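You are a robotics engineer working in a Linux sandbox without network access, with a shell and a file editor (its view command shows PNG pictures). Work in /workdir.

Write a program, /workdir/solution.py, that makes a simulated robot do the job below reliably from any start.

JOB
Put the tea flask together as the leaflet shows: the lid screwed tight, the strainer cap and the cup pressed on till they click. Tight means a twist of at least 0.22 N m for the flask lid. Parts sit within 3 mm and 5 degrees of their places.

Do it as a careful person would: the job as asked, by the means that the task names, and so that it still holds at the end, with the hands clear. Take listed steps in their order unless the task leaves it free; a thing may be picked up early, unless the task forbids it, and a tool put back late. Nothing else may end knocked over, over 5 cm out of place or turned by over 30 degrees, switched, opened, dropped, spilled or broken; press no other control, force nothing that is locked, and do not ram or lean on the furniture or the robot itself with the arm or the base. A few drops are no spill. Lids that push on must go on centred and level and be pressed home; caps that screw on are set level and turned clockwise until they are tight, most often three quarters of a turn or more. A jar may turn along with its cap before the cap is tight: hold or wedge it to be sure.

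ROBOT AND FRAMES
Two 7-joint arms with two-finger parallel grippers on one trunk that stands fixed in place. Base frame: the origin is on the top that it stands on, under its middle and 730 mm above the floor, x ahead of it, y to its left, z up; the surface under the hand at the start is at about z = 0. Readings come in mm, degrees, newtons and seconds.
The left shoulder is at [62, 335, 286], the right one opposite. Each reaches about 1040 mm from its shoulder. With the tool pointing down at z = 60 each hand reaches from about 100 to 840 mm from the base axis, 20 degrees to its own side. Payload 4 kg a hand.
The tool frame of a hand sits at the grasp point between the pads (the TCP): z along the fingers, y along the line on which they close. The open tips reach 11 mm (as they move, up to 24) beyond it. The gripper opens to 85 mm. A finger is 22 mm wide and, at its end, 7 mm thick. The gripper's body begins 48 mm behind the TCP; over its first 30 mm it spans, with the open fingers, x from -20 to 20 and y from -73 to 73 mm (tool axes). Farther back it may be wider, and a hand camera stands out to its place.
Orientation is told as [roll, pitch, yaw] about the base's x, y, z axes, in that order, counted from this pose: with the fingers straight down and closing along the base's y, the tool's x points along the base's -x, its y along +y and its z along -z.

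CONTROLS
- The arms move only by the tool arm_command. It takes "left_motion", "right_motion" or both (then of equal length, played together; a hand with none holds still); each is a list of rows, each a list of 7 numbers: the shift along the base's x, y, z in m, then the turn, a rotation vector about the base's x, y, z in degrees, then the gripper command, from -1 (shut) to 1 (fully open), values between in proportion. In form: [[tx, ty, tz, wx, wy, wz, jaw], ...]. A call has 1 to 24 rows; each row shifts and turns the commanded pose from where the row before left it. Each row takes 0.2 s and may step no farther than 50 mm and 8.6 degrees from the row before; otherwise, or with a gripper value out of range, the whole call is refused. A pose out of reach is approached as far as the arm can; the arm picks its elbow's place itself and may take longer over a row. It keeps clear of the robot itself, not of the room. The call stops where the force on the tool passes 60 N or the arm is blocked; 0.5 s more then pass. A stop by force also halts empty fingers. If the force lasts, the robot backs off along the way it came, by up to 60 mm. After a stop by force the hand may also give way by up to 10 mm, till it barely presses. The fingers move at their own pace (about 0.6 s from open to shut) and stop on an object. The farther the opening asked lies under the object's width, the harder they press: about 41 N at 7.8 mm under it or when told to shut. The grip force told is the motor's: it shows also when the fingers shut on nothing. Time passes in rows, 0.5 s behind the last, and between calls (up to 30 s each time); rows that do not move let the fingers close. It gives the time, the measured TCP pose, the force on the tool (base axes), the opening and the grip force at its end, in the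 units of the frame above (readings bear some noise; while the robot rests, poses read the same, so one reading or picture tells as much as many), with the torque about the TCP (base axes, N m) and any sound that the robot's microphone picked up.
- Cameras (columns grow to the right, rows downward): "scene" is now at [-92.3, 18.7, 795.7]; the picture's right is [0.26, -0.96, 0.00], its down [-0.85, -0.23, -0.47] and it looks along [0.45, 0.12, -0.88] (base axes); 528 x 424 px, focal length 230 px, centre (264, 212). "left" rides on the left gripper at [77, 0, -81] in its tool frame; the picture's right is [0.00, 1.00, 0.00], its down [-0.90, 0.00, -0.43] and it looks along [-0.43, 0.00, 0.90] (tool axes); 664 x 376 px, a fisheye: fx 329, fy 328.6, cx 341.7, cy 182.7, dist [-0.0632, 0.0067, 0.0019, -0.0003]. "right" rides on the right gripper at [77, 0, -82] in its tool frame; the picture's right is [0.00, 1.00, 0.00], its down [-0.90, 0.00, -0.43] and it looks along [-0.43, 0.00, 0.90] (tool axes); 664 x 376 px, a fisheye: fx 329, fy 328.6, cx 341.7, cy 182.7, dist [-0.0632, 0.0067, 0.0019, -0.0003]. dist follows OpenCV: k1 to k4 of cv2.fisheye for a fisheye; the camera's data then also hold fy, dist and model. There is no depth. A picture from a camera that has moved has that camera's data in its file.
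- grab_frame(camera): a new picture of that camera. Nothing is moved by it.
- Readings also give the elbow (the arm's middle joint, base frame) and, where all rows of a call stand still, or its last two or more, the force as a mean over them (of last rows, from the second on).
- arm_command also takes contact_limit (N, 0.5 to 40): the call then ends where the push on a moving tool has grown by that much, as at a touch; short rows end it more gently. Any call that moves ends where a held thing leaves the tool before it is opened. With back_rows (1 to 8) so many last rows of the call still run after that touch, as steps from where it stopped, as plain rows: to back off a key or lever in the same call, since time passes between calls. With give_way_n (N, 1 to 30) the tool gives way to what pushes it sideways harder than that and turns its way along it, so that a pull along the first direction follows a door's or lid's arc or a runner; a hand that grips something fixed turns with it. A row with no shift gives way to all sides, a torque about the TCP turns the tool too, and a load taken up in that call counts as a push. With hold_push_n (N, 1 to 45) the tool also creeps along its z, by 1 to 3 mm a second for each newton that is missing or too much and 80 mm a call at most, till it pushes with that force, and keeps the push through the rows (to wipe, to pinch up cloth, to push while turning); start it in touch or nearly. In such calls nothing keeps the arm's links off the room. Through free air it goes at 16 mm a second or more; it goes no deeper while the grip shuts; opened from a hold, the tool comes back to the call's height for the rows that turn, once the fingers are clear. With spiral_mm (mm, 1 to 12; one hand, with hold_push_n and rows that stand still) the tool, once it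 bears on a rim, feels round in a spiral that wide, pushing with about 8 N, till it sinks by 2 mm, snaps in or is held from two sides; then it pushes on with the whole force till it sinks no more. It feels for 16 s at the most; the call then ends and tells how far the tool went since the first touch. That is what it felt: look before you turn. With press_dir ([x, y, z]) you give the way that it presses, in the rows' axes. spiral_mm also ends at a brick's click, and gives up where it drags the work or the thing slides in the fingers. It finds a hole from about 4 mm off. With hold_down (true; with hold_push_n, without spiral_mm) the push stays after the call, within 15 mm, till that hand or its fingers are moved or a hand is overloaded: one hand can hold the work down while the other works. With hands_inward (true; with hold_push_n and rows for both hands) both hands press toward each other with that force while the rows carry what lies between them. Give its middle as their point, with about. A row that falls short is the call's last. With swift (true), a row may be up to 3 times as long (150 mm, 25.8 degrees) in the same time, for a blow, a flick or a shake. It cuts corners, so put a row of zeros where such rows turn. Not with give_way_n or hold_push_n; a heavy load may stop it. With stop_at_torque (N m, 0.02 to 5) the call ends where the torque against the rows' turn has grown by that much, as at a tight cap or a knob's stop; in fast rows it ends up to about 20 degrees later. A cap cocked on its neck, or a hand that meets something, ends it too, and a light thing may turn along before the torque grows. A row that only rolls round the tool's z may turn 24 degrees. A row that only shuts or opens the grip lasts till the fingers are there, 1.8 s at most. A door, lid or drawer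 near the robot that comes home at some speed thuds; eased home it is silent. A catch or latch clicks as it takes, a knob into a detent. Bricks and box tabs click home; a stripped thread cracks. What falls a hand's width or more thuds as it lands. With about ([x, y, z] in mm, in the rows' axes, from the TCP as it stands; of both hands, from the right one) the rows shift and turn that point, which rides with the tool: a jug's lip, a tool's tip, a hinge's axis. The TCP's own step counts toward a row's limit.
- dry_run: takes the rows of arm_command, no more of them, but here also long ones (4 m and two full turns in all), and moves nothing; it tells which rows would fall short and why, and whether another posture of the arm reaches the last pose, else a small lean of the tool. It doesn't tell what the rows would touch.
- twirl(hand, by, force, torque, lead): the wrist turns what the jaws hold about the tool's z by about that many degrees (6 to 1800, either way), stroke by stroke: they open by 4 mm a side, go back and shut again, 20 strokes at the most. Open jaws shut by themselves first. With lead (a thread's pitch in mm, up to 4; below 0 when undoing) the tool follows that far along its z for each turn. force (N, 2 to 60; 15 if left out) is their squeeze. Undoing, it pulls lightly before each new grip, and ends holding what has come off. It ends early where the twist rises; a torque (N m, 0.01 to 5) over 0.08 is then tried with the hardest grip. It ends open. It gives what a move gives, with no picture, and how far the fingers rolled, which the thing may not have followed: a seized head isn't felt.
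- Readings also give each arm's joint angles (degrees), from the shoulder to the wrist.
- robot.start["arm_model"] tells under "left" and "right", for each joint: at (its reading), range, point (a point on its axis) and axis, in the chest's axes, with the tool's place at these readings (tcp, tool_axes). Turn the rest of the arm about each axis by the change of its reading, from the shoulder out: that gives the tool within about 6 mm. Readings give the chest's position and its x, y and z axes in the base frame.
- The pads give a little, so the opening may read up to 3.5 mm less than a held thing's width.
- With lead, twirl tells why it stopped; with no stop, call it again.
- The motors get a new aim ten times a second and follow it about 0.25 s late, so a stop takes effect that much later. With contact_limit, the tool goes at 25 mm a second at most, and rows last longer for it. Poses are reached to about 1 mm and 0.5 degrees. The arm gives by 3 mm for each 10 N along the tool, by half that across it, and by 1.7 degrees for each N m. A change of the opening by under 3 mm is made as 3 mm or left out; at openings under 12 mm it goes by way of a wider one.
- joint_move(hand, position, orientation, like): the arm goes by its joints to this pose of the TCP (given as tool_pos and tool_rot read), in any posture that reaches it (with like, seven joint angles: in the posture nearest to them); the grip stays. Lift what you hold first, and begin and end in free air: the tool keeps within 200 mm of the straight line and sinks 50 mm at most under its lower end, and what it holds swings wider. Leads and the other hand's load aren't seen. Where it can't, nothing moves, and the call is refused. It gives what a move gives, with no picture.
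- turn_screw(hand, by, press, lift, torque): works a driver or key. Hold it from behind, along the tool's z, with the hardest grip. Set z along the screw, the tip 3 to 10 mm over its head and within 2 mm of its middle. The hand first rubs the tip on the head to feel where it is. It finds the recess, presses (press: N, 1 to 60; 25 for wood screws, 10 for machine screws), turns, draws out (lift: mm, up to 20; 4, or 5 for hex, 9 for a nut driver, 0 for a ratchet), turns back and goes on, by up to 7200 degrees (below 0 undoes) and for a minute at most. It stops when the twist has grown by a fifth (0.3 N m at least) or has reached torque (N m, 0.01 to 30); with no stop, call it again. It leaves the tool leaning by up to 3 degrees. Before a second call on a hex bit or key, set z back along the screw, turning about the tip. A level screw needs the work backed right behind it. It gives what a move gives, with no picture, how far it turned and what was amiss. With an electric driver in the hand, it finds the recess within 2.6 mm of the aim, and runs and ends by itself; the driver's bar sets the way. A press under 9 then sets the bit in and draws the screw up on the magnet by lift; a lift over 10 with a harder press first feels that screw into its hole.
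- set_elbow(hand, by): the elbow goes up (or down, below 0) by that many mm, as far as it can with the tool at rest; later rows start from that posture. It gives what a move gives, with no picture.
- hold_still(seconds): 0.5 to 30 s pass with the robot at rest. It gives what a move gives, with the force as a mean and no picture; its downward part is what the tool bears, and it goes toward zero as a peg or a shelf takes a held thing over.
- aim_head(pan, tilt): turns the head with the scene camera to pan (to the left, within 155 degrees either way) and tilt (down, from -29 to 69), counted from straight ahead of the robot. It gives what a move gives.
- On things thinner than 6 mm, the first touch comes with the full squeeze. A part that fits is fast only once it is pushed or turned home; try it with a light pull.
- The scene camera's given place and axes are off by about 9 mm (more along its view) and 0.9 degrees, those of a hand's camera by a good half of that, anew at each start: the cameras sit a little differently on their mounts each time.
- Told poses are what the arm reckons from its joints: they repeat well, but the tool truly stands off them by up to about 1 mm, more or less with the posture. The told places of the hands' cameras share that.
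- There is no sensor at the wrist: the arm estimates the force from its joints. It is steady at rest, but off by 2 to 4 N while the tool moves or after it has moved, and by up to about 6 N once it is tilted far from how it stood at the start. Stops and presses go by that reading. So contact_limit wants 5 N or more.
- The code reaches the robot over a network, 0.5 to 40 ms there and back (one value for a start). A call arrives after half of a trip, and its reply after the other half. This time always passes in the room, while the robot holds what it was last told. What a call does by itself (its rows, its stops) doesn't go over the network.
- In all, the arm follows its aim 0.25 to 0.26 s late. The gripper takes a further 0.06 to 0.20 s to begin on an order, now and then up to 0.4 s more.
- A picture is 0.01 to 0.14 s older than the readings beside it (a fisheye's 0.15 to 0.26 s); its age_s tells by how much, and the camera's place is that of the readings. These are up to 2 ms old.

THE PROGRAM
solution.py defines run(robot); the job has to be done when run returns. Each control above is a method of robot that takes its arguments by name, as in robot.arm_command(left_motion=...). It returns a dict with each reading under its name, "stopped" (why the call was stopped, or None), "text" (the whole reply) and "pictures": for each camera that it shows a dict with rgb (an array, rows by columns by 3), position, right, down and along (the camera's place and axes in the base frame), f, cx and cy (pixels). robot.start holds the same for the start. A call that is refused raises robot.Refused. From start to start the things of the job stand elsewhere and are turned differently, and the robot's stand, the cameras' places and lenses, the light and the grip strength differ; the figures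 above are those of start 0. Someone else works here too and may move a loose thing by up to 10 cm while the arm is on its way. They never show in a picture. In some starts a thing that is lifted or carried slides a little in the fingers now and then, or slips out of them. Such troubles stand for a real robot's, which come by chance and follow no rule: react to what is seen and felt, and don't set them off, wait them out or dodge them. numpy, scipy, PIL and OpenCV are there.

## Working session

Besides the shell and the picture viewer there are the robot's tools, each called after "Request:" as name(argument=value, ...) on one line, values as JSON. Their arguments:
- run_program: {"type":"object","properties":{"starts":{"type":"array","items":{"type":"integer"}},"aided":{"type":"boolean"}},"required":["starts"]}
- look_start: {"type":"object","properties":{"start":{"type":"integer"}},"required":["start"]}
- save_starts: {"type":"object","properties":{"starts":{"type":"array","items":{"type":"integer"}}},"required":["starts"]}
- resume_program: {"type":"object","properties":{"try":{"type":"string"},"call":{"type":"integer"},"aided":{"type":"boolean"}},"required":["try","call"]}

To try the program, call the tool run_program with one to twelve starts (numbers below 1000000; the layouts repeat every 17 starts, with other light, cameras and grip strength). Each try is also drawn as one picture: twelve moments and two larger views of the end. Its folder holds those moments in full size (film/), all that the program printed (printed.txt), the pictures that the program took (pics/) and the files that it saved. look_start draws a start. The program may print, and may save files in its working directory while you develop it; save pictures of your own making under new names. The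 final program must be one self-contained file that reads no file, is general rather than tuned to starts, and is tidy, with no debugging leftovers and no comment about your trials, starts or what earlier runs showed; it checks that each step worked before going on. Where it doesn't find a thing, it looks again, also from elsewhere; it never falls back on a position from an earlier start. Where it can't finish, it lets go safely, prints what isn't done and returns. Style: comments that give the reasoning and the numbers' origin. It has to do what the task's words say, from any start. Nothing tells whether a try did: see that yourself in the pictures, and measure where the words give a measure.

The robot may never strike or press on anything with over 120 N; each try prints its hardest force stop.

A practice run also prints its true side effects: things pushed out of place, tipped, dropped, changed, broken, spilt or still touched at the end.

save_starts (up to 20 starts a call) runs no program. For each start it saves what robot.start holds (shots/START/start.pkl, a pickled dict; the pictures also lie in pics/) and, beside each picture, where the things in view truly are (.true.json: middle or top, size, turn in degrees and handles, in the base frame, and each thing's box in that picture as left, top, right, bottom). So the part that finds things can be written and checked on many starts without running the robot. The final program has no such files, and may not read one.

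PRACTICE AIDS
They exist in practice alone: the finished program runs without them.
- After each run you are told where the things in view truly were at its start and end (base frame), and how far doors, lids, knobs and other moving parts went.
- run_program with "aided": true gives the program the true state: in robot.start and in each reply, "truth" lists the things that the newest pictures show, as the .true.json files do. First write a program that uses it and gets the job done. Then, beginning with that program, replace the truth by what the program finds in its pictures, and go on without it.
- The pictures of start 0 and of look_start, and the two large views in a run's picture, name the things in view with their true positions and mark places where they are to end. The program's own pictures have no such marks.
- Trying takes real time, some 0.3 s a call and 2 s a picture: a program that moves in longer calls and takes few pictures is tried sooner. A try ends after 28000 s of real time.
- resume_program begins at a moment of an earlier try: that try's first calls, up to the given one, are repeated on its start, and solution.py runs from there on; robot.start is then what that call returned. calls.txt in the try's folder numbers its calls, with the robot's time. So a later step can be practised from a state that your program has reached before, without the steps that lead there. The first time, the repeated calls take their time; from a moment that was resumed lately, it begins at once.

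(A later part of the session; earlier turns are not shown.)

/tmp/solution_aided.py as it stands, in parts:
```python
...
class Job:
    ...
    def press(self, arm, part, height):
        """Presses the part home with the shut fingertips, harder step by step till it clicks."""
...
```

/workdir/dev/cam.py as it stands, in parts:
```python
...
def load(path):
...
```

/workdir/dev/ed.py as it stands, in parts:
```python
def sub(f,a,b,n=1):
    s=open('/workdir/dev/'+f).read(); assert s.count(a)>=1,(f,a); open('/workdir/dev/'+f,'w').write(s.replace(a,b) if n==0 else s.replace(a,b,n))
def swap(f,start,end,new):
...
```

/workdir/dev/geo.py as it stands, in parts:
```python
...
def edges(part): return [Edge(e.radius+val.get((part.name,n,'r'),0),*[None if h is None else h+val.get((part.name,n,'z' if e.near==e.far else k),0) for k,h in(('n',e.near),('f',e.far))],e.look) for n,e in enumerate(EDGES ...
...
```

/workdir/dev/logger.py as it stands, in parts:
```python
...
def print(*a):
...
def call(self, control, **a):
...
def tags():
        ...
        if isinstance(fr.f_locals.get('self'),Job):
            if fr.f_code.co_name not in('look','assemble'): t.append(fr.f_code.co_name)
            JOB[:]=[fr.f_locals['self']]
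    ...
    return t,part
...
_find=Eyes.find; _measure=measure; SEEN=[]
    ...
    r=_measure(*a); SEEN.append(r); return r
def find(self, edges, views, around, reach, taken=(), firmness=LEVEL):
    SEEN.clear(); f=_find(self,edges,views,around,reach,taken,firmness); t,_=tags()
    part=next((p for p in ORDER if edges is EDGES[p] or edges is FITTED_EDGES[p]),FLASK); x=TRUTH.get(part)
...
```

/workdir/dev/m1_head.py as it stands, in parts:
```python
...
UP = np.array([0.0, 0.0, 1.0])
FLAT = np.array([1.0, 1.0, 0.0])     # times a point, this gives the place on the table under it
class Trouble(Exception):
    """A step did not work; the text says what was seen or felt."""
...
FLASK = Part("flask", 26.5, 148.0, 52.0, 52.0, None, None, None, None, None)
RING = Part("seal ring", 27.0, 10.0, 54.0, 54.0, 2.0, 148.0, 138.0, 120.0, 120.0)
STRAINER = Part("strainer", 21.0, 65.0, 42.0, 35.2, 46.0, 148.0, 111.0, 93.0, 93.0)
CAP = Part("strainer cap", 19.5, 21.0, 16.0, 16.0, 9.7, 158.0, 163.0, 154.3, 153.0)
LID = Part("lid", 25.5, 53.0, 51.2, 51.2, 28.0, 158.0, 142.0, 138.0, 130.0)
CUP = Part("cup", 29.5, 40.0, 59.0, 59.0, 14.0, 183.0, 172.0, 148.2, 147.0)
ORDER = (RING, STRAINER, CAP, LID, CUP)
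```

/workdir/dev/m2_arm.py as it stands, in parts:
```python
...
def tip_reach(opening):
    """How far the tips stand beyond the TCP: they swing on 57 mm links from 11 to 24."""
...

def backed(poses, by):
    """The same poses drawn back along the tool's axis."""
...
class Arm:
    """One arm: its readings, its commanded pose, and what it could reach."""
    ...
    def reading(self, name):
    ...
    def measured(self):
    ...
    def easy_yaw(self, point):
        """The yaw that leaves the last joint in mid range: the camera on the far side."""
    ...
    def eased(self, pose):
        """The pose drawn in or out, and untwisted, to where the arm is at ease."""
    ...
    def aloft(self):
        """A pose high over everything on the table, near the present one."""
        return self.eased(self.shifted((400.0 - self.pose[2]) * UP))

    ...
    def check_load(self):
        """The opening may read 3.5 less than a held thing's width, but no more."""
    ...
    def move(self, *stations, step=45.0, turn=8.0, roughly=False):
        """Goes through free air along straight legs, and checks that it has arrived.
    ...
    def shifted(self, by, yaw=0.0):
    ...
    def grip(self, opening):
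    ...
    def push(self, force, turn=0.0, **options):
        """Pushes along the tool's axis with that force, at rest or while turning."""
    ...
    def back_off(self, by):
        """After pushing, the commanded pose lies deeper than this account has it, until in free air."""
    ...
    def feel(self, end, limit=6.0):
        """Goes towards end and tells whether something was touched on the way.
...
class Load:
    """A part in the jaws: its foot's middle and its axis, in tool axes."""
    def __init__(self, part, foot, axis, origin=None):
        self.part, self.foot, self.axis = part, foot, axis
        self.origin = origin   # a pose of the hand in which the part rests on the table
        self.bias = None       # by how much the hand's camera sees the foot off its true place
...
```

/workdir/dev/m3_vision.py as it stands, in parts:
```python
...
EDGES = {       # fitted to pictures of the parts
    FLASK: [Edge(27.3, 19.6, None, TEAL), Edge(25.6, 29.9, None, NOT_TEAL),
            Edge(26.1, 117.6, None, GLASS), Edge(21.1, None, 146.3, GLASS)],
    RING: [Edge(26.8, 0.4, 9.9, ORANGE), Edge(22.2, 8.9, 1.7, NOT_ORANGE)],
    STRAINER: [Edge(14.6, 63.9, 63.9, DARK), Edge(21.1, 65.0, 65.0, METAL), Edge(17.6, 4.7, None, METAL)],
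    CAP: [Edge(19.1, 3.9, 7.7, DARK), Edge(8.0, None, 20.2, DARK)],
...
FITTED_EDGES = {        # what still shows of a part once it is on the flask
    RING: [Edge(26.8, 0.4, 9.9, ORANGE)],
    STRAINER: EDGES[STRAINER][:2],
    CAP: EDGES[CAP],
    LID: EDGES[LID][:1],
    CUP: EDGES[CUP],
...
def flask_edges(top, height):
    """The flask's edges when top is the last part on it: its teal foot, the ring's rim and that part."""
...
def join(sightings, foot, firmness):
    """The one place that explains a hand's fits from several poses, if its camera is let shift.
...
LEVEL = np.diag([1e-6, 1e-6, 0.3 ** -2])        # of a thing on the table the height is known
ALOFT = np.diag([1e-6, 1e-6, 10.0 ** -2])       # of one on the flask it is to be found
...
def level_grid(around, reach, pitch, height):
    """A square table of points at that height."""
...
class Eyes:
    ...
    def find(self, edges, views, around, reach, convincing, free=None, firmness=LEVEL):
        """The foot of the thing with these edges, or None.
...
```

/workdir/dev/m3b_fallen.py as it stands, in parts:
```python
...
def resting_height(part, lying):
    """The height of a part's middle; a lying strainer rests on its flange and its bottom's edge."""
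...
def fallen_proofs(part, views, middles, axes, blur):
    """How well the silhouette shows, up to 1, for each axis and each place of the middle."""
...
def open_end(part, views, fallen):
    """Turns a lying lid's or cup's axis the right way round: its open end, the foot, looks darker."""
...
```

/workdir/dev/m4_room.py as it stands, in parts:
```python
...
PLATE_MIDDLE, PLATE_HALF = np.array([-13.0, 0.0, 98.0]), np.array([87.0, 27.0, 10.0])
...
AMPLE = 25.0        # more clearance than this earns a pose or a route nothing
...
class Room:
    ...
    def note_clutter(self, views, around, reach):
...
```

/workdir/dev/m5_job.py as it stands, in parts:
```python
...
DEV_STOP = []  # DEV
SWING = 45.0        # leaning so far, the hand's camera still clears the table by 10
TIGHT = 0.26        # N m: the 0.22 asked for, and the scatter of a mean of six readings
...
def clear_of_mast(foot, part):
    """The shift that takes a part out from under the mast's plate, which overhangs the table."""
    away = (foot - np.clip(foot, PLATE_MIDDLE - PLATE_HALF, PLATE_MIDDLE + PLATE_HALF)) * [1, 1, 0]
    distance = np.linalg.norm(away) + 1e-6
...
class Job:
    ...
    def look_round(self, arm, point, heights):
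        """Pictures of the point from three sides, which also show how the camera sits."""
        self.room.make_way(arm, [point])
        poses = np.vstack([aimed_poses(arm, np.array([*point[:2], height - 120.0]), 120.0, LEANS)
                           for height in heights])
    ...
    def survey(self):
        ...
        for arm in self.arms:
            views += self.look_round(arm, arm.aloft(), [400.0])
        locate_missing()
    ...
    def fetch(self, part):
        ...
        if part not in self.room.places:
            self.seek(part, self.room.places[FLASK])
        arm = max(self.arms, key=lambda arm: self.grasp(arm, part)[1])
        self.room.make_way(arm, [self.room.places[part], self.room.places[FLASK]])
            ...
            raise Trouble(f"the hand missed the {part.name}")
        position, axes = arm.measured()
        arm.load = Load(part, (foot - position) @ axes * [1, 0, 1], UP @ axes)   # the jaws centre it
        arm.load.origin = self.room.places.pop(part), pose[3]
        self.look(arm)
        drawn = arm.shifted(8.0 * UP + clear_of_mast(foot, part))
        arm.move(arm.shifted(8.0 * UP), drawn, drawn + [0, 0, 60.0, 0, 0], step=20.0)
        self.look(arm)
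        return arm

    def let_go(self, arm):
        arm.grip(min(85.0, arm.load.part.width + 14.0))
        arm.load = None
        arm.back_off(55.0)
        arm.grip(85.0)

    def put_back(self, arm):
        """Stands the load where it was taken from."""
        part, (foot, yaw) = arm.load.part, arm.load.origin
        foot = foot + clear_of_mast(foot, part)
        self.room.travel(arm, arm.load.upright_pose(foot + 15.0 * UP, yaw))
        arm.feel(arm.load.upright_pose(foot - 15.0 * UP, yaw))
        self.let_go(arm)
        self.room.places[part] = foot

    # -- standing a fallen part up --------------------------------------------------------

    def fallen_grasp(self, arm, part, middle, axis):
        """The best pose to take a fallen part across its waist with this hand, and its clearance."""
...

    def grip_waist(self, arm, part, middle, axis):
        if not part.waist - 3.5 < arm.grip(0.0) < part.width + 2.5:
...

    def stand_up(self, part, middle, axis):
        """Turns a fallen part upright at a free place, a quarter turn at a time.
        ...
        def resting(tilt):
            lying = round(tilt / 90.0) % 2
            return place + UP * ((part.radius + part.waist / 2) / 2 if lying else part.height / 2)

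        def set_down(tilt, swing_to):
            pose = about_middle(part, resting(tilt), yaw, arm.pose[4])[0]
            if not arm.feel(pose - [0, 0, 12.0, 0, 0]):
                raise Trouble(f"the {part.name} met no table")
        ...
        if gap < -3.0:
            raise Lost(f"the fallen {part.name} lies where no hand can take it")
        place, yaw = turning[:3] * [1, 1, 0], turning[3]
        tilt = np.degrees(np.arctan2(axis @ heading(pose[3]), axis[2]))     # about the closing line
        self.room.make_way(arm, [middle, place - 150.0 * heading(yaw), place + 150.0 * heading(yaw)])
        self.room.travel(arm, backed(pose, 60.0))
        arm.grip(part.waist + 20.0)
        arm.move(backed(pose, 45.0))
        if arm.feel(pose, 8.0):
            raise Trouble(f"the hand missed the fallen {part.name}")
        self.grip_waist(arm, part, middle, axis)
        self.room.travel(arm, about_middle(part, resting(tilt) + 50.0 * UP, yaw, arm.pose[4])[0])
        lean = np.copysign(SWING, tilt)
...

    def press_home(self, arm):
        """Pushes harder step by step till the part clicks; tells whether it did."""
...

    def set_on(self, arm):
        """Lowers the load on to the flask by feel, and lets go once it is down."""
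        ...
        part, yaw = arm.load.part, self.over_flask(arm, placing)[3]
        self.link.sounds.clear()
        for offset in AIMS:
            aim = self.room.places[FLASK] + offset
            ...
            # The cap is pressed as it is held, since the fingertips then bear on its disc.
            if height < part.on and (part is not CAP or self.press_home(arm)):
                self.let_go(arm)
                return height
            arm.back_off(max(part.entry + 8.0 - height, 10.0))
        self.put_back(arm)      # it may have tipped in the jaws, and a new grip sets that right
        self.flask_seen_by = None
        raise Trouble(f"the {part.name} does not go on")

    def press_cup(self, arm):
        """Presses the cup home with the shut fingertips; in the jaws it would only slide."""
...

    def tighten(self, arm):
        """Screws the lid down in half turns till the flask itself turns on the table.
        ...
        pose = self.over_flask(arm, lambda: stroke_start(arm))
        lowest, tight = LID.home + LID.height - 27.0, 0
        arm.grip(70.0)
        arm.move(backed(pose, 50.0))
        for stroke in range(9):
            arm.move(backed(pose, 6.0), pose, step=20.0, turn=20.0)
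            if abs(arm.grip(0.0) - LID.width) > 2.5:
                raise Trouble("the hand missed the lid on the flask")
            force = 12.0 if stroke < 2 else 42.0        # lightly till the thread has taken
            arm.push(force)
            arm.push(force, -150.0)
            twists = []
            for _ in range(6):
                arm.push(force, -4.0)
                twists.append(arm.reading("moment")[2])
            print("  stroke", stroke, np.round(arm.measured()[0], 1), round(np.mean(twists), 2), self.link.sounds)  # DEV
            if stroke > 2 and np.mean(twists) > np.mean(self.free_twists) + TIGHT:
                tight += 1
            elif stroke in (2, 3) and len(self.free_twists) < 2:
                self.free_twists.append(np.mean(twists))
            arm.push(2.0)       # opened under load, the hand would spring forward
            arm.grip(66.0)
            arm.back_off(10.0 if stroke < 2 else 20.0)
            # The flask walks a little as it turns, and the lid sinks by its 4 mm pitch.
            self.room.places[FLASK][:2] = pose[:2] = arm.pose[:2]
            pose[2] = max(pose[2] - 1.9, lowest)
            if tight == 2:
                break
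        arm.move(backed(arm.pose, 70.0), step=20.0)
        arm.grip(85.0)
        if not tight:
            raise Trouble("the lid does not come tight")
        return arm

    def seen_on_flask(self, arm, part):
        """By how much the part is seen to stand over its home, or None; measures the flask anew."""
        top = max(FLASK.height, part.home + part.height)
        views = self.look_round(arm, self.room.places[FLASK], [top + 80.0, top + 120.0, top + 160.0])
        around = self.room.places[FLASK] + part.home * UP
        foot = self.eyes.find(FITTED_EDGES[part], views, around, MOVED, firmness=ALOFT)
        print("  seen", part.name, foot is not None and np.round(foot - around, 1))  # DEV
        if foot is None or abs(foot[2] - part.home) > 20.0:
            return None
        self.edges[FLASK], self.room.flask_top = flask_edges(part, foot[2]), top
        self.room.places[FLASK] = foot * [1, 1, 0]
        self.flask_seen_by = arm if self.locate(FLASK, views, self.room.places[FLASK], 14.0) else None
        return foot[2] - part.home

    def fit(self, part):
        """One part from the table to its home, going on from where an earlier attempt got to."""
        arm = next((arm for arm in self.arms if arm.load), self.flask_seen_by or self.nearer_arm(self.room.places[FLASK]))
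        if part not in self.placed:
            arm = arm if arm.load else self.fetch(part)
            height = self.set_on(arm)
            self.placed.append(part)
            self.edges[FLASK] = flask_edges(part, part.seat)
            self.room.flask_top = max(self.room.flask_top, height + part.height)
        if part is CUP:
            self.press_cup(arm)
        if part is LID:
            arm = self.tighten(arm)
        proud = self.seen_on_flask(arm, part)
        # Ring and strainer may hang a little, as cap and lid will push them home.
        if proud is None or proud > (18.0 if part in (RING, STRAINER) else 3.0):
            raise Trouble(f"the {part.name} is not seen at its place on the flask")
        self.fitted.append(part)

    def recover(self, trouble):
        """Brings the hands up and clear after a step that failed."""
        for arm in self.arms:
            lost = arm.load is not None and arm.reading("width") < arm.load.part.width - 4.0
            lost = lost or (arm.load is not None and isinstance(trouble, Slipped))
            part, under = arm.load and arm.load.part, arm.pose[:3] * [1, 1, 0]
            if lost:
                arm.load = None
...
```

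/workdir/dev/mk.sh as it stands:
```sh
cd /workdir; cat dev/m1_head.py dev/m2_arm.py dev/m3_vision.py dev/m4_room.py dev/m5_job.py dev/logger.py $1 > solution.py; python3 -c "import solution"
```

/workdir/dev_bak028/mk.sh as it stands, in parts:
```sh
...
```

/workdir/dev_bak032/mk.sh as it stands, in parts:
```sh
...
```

```bash
cd /workdir && cat > /tmp/e3.py <<'E'
import sys; sys.path.insert(0,'/workdir/dev')
from ed import *
J='m5_job.py'
sub(J,'''        self.room.make_way(arm, [point])
        poses = np.vstack''','''        out = (point - arm.shoulder) * FLAT
        farthest = 700.0 - 0.3 * min(heights)       # beyond this the upright tool is out of reach
        point = arm.shoulder + out * min(1.0, farthest / np.linalg.norm(out))
        self.room.make_way(arm, [point])
        poses = np.vstack''')
sub(J,'''self.look_round(arm, arm.aloft(), [400.0])''','''self.look_round(arm, arm.aloft()[:3], [400.0])''')
sub(J,'''            self.seek(part, self.room.places[FLASK])
        arm = max''','''            self.seek(part, self.last_place)
        arm = max''')
swap(J,'''        position, axes = arm.measured()
        arm.load = Load(part, (foot - position)''','    # -- standing a fallen','''        position, axes = arm.measured()
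        drawn = arm.shifted(clear_of_mast(foot, part))
        arm.load = Load(part, (foot - position) @ axes * [1, 0, 1], UP @ axes, drawn)   # the jaws centre it
        self.last_place = self.room.places.pop(part)
        self.look(arm)
        arm.move(raised(arm.pose, 8.0), raised(drawn, 8.0), raised(drawn, 68.0), step=20.0)
        self.look(arm)
        return arm

    def let_go(self, arm):
        arm.grip(min(85.0, arm.load.part.width + 14.0))
        arm.load, self.last_place = None, arm.pose[:3] * FLAT
        arm.back_off(55.0)
        arm.grip(85.0)

    def put_back(self, arm):
        """Sets the load down where it was taken from; one that is being turned is over its place already."""
        if arm.load.origin is not None:
            self.room.travel(arm, raised(arm.load.origin, 25.0))
        arm.feel(raised(arm.pose, -arm.pose[2]))
        self.let_go(arm)

''')
sub('m2_arm.py','''def backed(''','''def raised(pose, by):
    return pose + np.array([0.0, 0.0, by, 0.0, 0.0])


def backed(''')
sub('m2_arm.py','self.eased(self.shifted((400.0 - self.pose[2]) * UP))','self.eased(raised(self.pose, 400.0 - self.pose[2]))')
sub('m2_arm.py',"# a pose of the hand in which the part rests on the table","# a pose of the hand in which the part rests on the table, if known")
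sub(J,'''    def fallen_grasp(''','''    def raise_fallen(self, part, views, around):
        """Stands the part up if the pictures show it fallen over; tells whether it now stands."""
        for other, place in list(self.room.places.items()):     # one that was moved could pass for it
            self.locate(other, views, place, MOVED)
        free = partial(self.room.free_for, part)
        # From high up a fallen part proves itself by 0.37 or more; from close by it does by 0.39,
        # and shadows and other things by 0.33 at most.
        for guess in takewhile(lambda guess: guess.proof > 0.25, find_fallen(part, views, around, 300.0, free)[:2]):
            close = self.look_round(self.nearer_arm(guess.middle), guess.middle, CLOSE_BY)
            if self.locate(part, close, guess.middle * FLAT, 40.0, from_above=True):
                return True
            fallen = next(iter(find_fallen(part, close, guess.middle, 60.0, free)), None)
            if fallen is not None and fallen.proof > 0.34:
                self.last_place = fallen.middle * FLAT
                self.room.note_clutter(self.overview + views + close, np.median(self.first_places, axis=0), 450.0)
                alike = part is not STRAINER and fallen.axis[2] == 0.0      # in outline, at both ends
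                self.stand_up(part, fallen.middle, open_end(part, close, fallen) if alike else fallen.axis)
                return True
        return False

    def still_lying(self, arm, part, middle, axis):
        """Whether one picture shows the fallen part where it was measured, as it may have rolled on."""
        near = level_grid(middle, 14.0, 1.0, middle[2]).reshape(-1, 3)
        proofs = fallen_proofs(part, [self.look(arm)], near, [axis], 0.6)[0]
        print("  still lying", round(proofs.max(), 2), near[proofs.argmax()] - middle)  # DEV
        return proofs.max() > 0.2 and np.linalg.norm(near[proofs.argmax()] - middle) < 6.0

    def fallen_grasp(''')
swap(J,'    def grip_waist(','    def stand_up(','''    def grip_waist(self, arm, part, middle, axis, origin=None):
        if not part.waist - 3.5 < arm.grip(0.0) < part.width + 2.5:
            raise Trouble(f"the hand missed the fallen {part.name}")
        position, axes = arm.measured()
        foot = middle - part.height / 2 * axis
        arm.load = Load(part, (foot - position) @ axes * [1, 0, 1], axis @ axes, origin)

    def turning_place(self, arm, part):
        """A pose near the parts' middle from which the hand can swing to both sides, and its clearance."""
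        middle = np.median(self.first_places, axis=0)
        places = level_grid(middle, 250.0, 25.0, 25.0).reshape(-1, 3)
        room = np.where(self.room.free_for(part, places, stray=4.3), self.room.bare(places), 0.0)
        poses = np.array([[*place, arm.easy_yaw(place) + twist, 0.0] for twist in TWISTS[::2]
                          for place in places[room >= min(55.0, room.max())]])
        swung = [about_middle(part, poses[:, :3], poses[:, 3], pitch) for pitch in np.linspace(-SWING, SWING, 5)]
        gaps = np.min([self.room.clearance(arm, each, part.waist + 14.0) for each in swung], axis=0)
        best = np.argmax(np.minimum(gaps, AMPLE) - 0.02 * np.linalg.norm(poses[:, :3] - middle, axis=1))
        return poses[best], min(gaps[best], AMPLE)

''')
sub(J,'''            lying = round(tilt / 90.0) % 2
            return place + UP * ((part.radius + part.waist / 2) / 2 if lying else part.height / 2)
''','''            return place + UP * resting_height(part, lying=round(tilt / 90.0) % 2)
''')
sub(J,'arm.feel(pose - [0, 0, 12.0, 0, 0])','arm.feel(raised(pose, -12.0))')
sub(J,'''            arm.load = None
            arm.move(*about_middle(part, resting(tilt), yaw, np.linspace(arm.pose[4], swing_to, 7)))''','''            arm.load, self.last_place = None, place
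            arm.move(*about_middle(part, resting(tilt), yaw, np.linspace(arm.pose[4], swing_to, 7)))''')
sub(J,'raise Lost(f"the fallen','raise Trouble(f"the fallen')
sub(J,'turning[:3] * [1, 1, 0]','turning[:3] * FLAT')
sub(J,'''        self.room.travel(arm, backed(pose, 60.0))
        arm.grip(part.waist + 20.0)''','''        self.room.travel(arm, backed(pose, 60.0))
        if not self.still_lying(arm, part, middle, axis):
            raise Trouble(f"the fallen {part.name} is no longer where it was")
        arm.grip(part.waist + 20.0)''')
sub(J,'''        self.grip_waist(arm, part, middle, axis)
        self.room.travel''','''        self.grip_waist(arm, part, middle, axis, origin=pose)
        self.room.travel''')
# putting on
swap(J,'    def press_home(','    def set_on(','''    def press_home(self, arm, part):
        """Pushes harder step by step till the part clicks; tells whether it did."""
        for force in (18.0, 26.0, 33.0, 39.0, 45.0):
            arm.push(force)
            print("  push", force, arm.reading("ft_force"), self.link.sounds)  # DEV
            if self.link.clicked():
                self.fast.append(part)
                break
        arm.push(2.0)       # opened under load, the hand would spring forward
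        return part in self.fast

''')
sub(J,'''        self.link.sounds.clear()
        for offset''','''        for offset''')
sub(J,'''            if height < part.on and (part is not CAP or self.press_home(arm)):
                self.let_go(arm)
                return height
''','''            if height < part.on and (part is not CAP or self.press_home(arm, part)):
                self.let_go(arm)
                self.edges[FLASK], self.twists = flask_edges(part, part.seat), []
                self.room.flask_top = max(self.room.flask_top, height + part.height)
                return
''')
sub(J,'''        self.put_back(arm)      # it may have tipped in the jaws, and a new grip sets that right
        self.flask_seen_by = None
''','''        self.flask_seen_by = None       # the next attempt measures and grips anew
''')
swap(J,'    def press_cup(','    def tighten(','''    def press_on_top(self, arm, part):
        """Presses a part home with the shut fingertips; in the jaws the cup would only slide."""
        def pressing():
            poses = aimed_poses(arm, self.room.places[FLASK] + top * UP, tip_reach(0.0), LEANS[:3])
            return self.best_pose(arm, poses, arm.pose[3], opening=0.0, but=FLASK)

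        top = part.home + part.height
        pose = self.over_flask(arm, pressing)
        arm.grip(0.0)
        arm.move(backed(pose, self.room.flask_top - top + 5.0), step=25.0)
        clicked = arm.feel(backed(pose, -5.0)) and self.press_home(arm, part)
        arm.back_off(55.0)
        arm.grip(85.0)
        if not clicked:
            raise Trouble(f"the {part.name} does not click")

    def tight_strokes(self):
        """In how many strokes the twist stood TIGHT over that of the first two under the full press."""
        pressed = np.array(self.twists[LIGHT_STROKES:])
        if len(pressed) < 2:
            return 0
        running = pressed[:2].mean() if pressed[1] < pressed[0] + TIGHT else pressed[0]
        return int(np.sum(pressed > running + TIGHT))

''')
swap(J,'''        lowest, tight = LID.home''','    def seen_on_flask(','''        arm.grip(70.0)
        arm.move(backed(pose, 50.0))
        if arm.feel(pose, 8.0):
            raise Trouble("the hand missed the lid on the flask")
        while self.tight_strokes() < 2 and len(self.twists) < 12:       # the thread takes five
            if abs(arm.grip(0.0) - LID.width) > 2.5:
                raise Trouble("the hand missed the lid on the flask")
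            light = len(self.twists) < LIGHT_STROKES
            force, readings = 12.0 if light else 42.0, []
            arm.push(force)
            arm.push(force, -150.0)
            for _ in range(6):
                arm.push(force, -4.0)
                readings.append(arm.reading("moment")[2])
            self.twists.append(np.mean(readings))
            print("  stroke", len(self.twists) - 1, np.round(arm.measured()[0], 1), round(self.twists[-1], 2), self.link.sounds)  # DEV
            arm.push(2.0)       # opened under load, the hand would spring forward
            arm.grip(66.0)
            arm.back_off(10.0 if light else 20.0)
            # The flask walks a little as it turns, and the lid sinks by its 4 mm pitch.
            self.room.places[FLASK][:2] = pose[:2] = arm.pose[:2]
            pose[2] = max(pose[2] - 1.9, LID.home + LID.height - 27.0)
            if self.tight_strokes() < 2:
                arm.move(backed(pose, 6.0), pose, step=20.0, turn=20.0)
        arm.move(backed(arm.pose, 70.0), step=20.0)
        arm.grip(85.0)
        if not self.tight_strokes():
            raise Trouble("the lid does not come tight")
        self.fast.append(LID)
        return arm

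''')
s=open('/workdir/dev/'+J).read(); i=s.index('    def seen_on_flask(')
open('/workdir/dev/'+J,'w').write(s[:i]+'''    def seen_on_flask(self, arm, part):
        """By how much the part is seen to stand over its home, or None; measures the flask anew."""
        top = max(FLASK.height, part.home + part.height)
        views = self.look_round(arm, self.room.places[FLASK], CLOSE_BY + top - 120.0)
        around = self.room.places[FLASK] + part.home * UP
        foot = self.eyes.find(FITTED_EDGES[part], views, around, MOVED, certain, firmness=ALOFT)
        print("  seen", part.name, foot is not None and np.round(foot - around, 1))  # DEV
        if foot is None or abs(foot[2] - part.home) > 20.0:
            self.edges[FLASK] = flask_edges(self.fitted[-1], self.fitted[-1].home) if self.fitted else EDGES[FLASK]
            return None
        self.edges[FLASK], self.room.flask_top = flask_edges(part, foot[2]), max(top, foot[2] + part.height)
        self.room.places[FLASK] = foot * FLAT
        self.flask_seen_by = arm if self.locate(FLASK, views, self.room.places[FLASK], 14.0) else None
        return foot[2] - part.home

    def fit(self, part):
        """One part from the table to its home, going on from where an earlier attempt got to."""
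        arm = self.flask_seen_by or self.nearer_arm(self.room.places[FLASK])
        # A part that is not known to be on the table may have been left or dropped on the flask.
        if part in self.room.places or (part not in self.fast and self.seen_on_flask(arm, part) is None):
            arm = self.fetch(part)
            self.set_on(arm)
        if part in (CAP, CUP) and part not in self.fast:
            self.press_on_top(arm, part)
        if part is LID and part not in self.fast:
            arm = self.tighten(arm)
        proud = self.seen_on_flask(arm, part)
        # Ring and strainer may hang a little, as cap and lid will push them home.
        if proud is None or proud > (18.0 if part in (RING, STRAINER) else 3.0):
            raise Trouble(f"the {part.name} is not seen at its place on the flask")
        self.fitted.append(part)

    # -- the whole job --------------------------------------------------------------------

    def clear_hands(self):
        """Leaves both hands empty, open and over all that stands on the table."""
        for arm in self.arms:
            if arm.load is not None:
                self.put_back(arm)
            elif arm.opening < arm.reading("width") - 2.0:      # shut on something it did not mean to take
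                arm.grip(min(85.0, arm.reading("width") + 14.0))
            if arm.pose[2] < 200.0:
                arm.back_off(70.0)
            if arm.opening < 84.0:
                arm.grip(85.0)

    def persist(self, step):
        """Does a step; after a trouble it begins again with free hands."""
        for attempts_left in reversed(range(ATTEMPTS)):
            try:
                self.clear_hands()
                return step()
            except Trouble as trouble:
                if not attempts_left:
                    raise
                if isinstance(trouble, Slipped):
                    self.last_place = trouble.place
                print(f"Trying again: {trouble}.")

    def assemble(self):
        self.persist(self.survey)
        for part in ORDER:
            self.link.sounds.clear()
            self.last_place = self.room.places[FLASK]
            self.persist(partial(self.fit, part))


def run(robot):
    job = Job(robot)
    try:
        job.assemble()
        print("The flask is put together.")
    except Trouble as trouble:
        left = ", ".join(part.name for part in ORDER if part not in job.fitted)
        print(f"Not done: {trouble}. Still to be fitted: {left}.")
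        try:
            job.clear_hands()
        except Trouble as further:
            print(f"The hands are not clear: {further}.")
''')
sub(J,'''SWING = 45.0 ''','''ATTEMPTS = 6        # at each step
LIGHT_STROKES = 2   # the lid is pressed lightly for one turn, within which its thread takes
SWING = 45.0 ''')
sub(J,'''np.clip(foot, PLATE_MIDDLE - PLATE_HALF, PLATE_MIDDLE + PLATE_HALF)) * [1, 1, 0]''','''np.clip(foot, PLATE_MIDDLE - PLATE_HALF, PLATE_MIDDLE + PLATE_HALF)) * FLAT''')
# logger
sub('logger.py','''def find(self, edges, views, around, reach, taken=(), firmness=LEVEL):
    SEEN.clear(); f=_find(self,edges,views,around,reach,taken,firmness)''','''def find(self, edges, views, around, *a, **k):
    SEEN.clear(); f=_find(self,edges,views,around,*a,**k)''')
sub('logger.py',"not in('look','assemble')","not in('look','assemble','persist')")
open('/workdir/dev/logger.py','a').write('''_ff=find_fallen
def find_fallen(part,views,around,reach,free):
    t=time.time(); F=_ff(part,views,around,reach,free); x=TRUTH.get(part)
    print('    fallen',views[-1].n,part.name,*('%.2f %s %s;'%(f.proof,f.middle[:2],'inv' if f.axis[2] else round(np.degrees(np.arctan2(f.axis[1],f.axis[0])))) for f in F[:3]),x and (x['centre'],x['tilt']),'%.0fs'%(time.time()-t))
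    return F
''')
open('/workdir/dev/mk.sh','w').write('cd /workdir; cat dev/m1_head.py dev/m2_arm.py dev/m3_vision.py dev/m3b_fallen.py dev/m4_room.py dev/m5_job.py dev/logger.py $1 > solution.py; python3 -c "import solution"\n')
E
python3 /tmp/e3.py && bash dev/mk.sh && python3 -m pyflakes solution.py 2>/dev/null | head; grep -n "Lost\|self.middle\|placed\|free_twists" solution.py
```

```text
1615:            if old and p not in job.placed and p not in held and np.abs(np.array(old['centre'])-x['centre']).max()>8 and t[0] not in ('seen_on_flask',) and old['centre'][2]<100 and x['centre'][2]<100:
1619:    LOG.append(dict(n=n,tag=t,part=part,side=arm.side,tcp=p.tolist(),axes=R.tolist(),width=float(arm.reading('width')),load=arm.load and [arm.load.part.name,arm.load.foot.tolist(),arm.load.axis.tolist()],done=[d.name for d in job.placed],
```

```bash
cd /workdir && sed -i 's/job\.placed/job.fitted/g' dev/logger.py && cat > dev/hook.py <<'E'

# ---- development only: opens the jaws under way, to practise the recovery ----
PLAN={}; _jl=Job.look; _mv=Arm.move; COUNT={}
def plan(job):
    if not PLAN:
        rng=np.random.default_rng(int(job.first_places.sum()*10))
        for p in (STRAINER,LID,CUP,CAP,RING): PLAN[p]=str(rng.choice(['lift','lift','way','way','flask']))
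        print('PLAN',{k.name:v for k,v in PLAN.items()})
def let_slip(arm):
    print('DROP',arm.load.part.name,arm.pose[:3]); PLAN[arm.load.part]=None
    jaw=min(1,(arm.load.part.width+8)/42.5-1)
    for j in (jaw,-1.): arm.link.call('arm_command',**{arm.side+'_motion':[[0,0,0,0,0,0,float(j)]]*3})
    arm.check_load()
def jl(self,arm):
    if arm.load is not None and arm.load.origin is not None:
        plan(self); p=arm.load.part; COUNT[p]=COUNT.get(p,0)+1
        if (PLAN[p],COUNT[p]) in (('lift',2),('flask',4)): let_slip(arm)
    return _jl(self,arm)
Job.look=jl
def mv(self,*st,**k):
    if self.load is not None and PLAN.get(self.load.part)=='way' and len(st)>=4:
        _mv(self,st[0],st[1],**k); let_slip(self)
    return _mv(self,*st,**k)
Arm.move=mv
E
bash dev/mk.sh dev/hook.py
```

```text
(no output)
```

Request:
run_program(starts=[5,13], aided=true)

```text
start 5: the program ran to its end; ended at 1373 s after 844 calls; force stops 0; side effects: none; picture: runs/033_start5/film.png
truly, at the start (base frame, mm): tea flask middle [306.0, -59.0, 74.0], turned -139.0 degrees; seal ring middle [245.0, -158.0, 5.0], turned -135.0 degrees; tea strainer middle [390.0, 42.0, 33.0], turned -63.0 degrees; strainer cap middle [372.0, -162.0, 11.0], turned -115.0 degrees; flask lid middle [496.0, -46.0, 27.0], turned 65.0 degrees; flask cup middle [567.0, -193.0, 20.0], turned 114.0 degrees; flask leaflet middle [456.0, 218.0, 133.0], turned -2.0 degrees; guest cup middle [733.0, -126.0, 36.0], turned -159.0 degrees
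truly, at the end (base frame, mm): tea flask middle [303.0, -55.0, 74.0], turned -94.0 degrees; seal ring middle [302.0, -55.0, 125.0], turned -10.0 degrees; tea strainer middle [303.0, -55.0, 126.0], turned 105.0 degrees; strainer cap middle [303.0, -55.0, 164.0], turned 20.0 degrees; flask lid middle [303.0, -55.0, 156.0], turned 98.0 degrees; flask cup middle [303.0, -55.0, 167.0], turned 149.0 degrees; flask leaflet middle [456.0, 219.0, 133.0], turned -2.0 degrees
PLAN {'strainer': 'way', 'lid': 'way', 'cup': 'way', 'strainer cap': 'lift', 'seal ring': 'way'}
DROP seal ring [ 274.7 -108.2  250. ]
Trying again: the seal ring slipped out of the fingers.
    MOVED seal ring [245.0, -158.0, 73.0] -> [276.0, -108.0, 5.0] tilt 0 t 115.2 ['jl', 'look_round', 'seen_on_flask']
DROP strainer [348.1  -9.1 250. ]
Trying again: the strainer slipped out of the fingers.
Trying again: the fallen strainer lies where no hand can take it.
Trying again: the fallen strainer lies where no hand can take it.
Trying again: the fallen strainer lies where no hand can take it.
    MOVED strainer [516.0, 6.0, 19.0] -> [253.0, -172.0, 33.0] tilt 0 t 645.2 ['jl', 'look_round', 'inspect']
DROP strainer cap [ 370.7 -161.4  101.7]
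Trying again: the strainer cap slipped out of the fingers.
    MOVED strainer cap [372.0, -162.0, 11.0] -> [347.0, -145.0, 11.0] tilt 0 t 761.9 ['jl', 'look_round', 'seen_on_flask']
    MOVED strainer cap [347.0, -145.0, 11.0] -> [360.0, -78.0, 11.0] tilt 0 t 803.6 ['jl', 'still_there', 'fetch']
Trying again: the strainer cap is no longer where it was.
DROP lid [399.2 -53.5 250. ]
Trying again: the lid slipped out of the fingers.
    MOVED lid [496.0, -47.0, 95.0] -> [505.0, -166.0, 27.0] tilt 180 t 923.0 ['jl', 'look_round', 'seen_on_flask']
    MOVED lid [505.0, -166.0, 27.0] -> [429.0, -133.0, 27.0] tilt 0 t 1037.4 ['jl', 'look_round', 'inspect']
DROP cup [ 435.1 -124.2  250. ]
Trying again: the cup slipped out of the fingers.
    MOVED cup [570.0, -193.0, 88.0] -> [439.0, -111.0, 20.0] tilt 0 t 1274.6 ['jl', 'look_round', 'seen_on_flask']
The flask is put together.

start 13: the program ran to its end; ended at 977 s after 578 calls; force stops 0; side effects: none; picture: runs/033_start13/film.png
truly, at the start (base frame, mm): tea flask middle [198.0, 6.0, 74.0], turned -10.0 degrees; seal ring middle [248.0, 122.0, 5.0], turned -59.0 degrees; tea strainer middle [189.0, 215.0, 33.0], turned -104.0 degrees; strainer cap middle [218.0, 305.0, 11.0], turned 129.0 degrees; flask lid middle [293.0, 215.0, 27.0], turned -79.0 degrees; flask cup middle [87.0, 143.0, 20.0], turned 61.0 degrees; flask leaflet middle [492.0, 216.0, 133.0], turned -74.0 degrees; tall guest glass middle [342.0, -233.0, 50.0], turned 99.0 degrees; guest cup middle [430.0, -233.0, 36.0], turned -86.0 degrees; ventilator leaflet middle [429.0, 800.0, 133.0], turned -90.0 degrees; cracked propeller middle [130.0, 565.0, 16.0], turned -70.0 degrees; dimpled guest glass middle [260.0, -238.0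, 28.0], turned 37.0 degrees; guest cup middle [174.0, -233.0, 36.0], turned 111.0 degrees; wire guard middle [130.0, 800.0, 145.0], turned -90.0 degrees; thumb nut middle [130.0, 800.0, 131.0], turned -90.0 degrees; guest cup middle [428.0, -330.0, 36.0], turned 51.0 degrees
truly, at the end (base frame, mm): tea flask middle [198.0, 6.0, 74.0], turned -9.0 degrees; seal ring middle [199.0, 6.0, 125.0], turned -109.0 degrees; tea strainer middle [198.0, 7.0, 126.0], turned -127.0 degrees; strainer cap middle [198.0, 7.0, 164.0], turned 106.0 degrees; flask lid middle [276.0, 139.0, 26.0], turned -48.0 degrees; flask cup middle [87.0, 143.0, 20.0], turned 61.0 degrees; flask leaflet middle [492.0, 216.0, 133.0], turned -74.0 degrees; tall guest glass middle [342.0, -233.0, 50.0], turned 99.0 degrees; guest cup middle [430.0, -233.0, 36.0], turned -86.0 degrees; guest cup middle [261.0, -325.0, 36.0], turned -50.0 degrees; dimpled guest glass middle [260.0, -238.0, 28.0], turned 37.0 degrees; dimpled guest glass middle [345.0, -330.0, 28.0], turned 50.0 degrees; guest cup middle [428.0, -330.0, 36.0], turned 51.0 degrees; guest cup middle [174.0, -233.0, 36.0], turned 111.0 degrees; dimpled guest glass middle [175.0, -329.0, 28.0], turned 99.0 degrees
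Trying again: the hand missed the seal ring.
    MOVED seal ring [248.0, 122.0, 5.0] -> [171.0, 78.0, 5.0] tilt 0 t 112.5 ['jl', 'look_round', 'inspect']
PLAN {'strainer': 'lift', 'lid': 'way', 'cup': 'way', 'strainer cap': 'way', 'seal ring': 'lift'}
DROP seal ring [171.4  77.8  90. ]
Trying again: the seal ring slipped out of the fingers.
DROP strainer [188.1 214.8 135.9]
Trying again: the strainer slipped out of the fingers.
    MOVED strainer [189.0, 215.0, 33.0] -> [240.0, 189.0, 20.0] tilt 86 t 308.4 ['jl', 'look_round', 'seen_on_flask']
    MOVED strainer [240.0, 189.0, 20.0] -> [311.0, 89.0, 33.0] tilt 0 t 411.4 ['jl', 'look_round', 'inspect']
DROP strainer cap [207.8 155.9 250. ]
Trying again: the strainer cap slipped out of the fingers.
    MOVED strainer cap [218.0, 305.0, 78.0] -> [209.0, 148.0, 11.0] tilt 0 t 520.5 ['jl', 'look_round', 'seen_on_flask']
DROP lid [245.6 110.5 250. ]
Trying again: the lid slipped out of the fingers.
    MOVED lid [293.0, 216.0, 95.0] -> [276.0, 139.0, 26.0] tilt 90 t 700.7 ['jl', 'look_round', 'seen_on_flask']
Trying again: the right hand has no way to [276. 139.  95.].
Trying again: the right hand has no way to [276. 139.  95.].
Trying again: the right hand has no way to [276. 139.  95.].
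Trying again: the right hand has no way to [277. 139.  95.].
Not done: the right hand has no way to [276. 139.  95.]. Still to be fitted: lid, cup.
```

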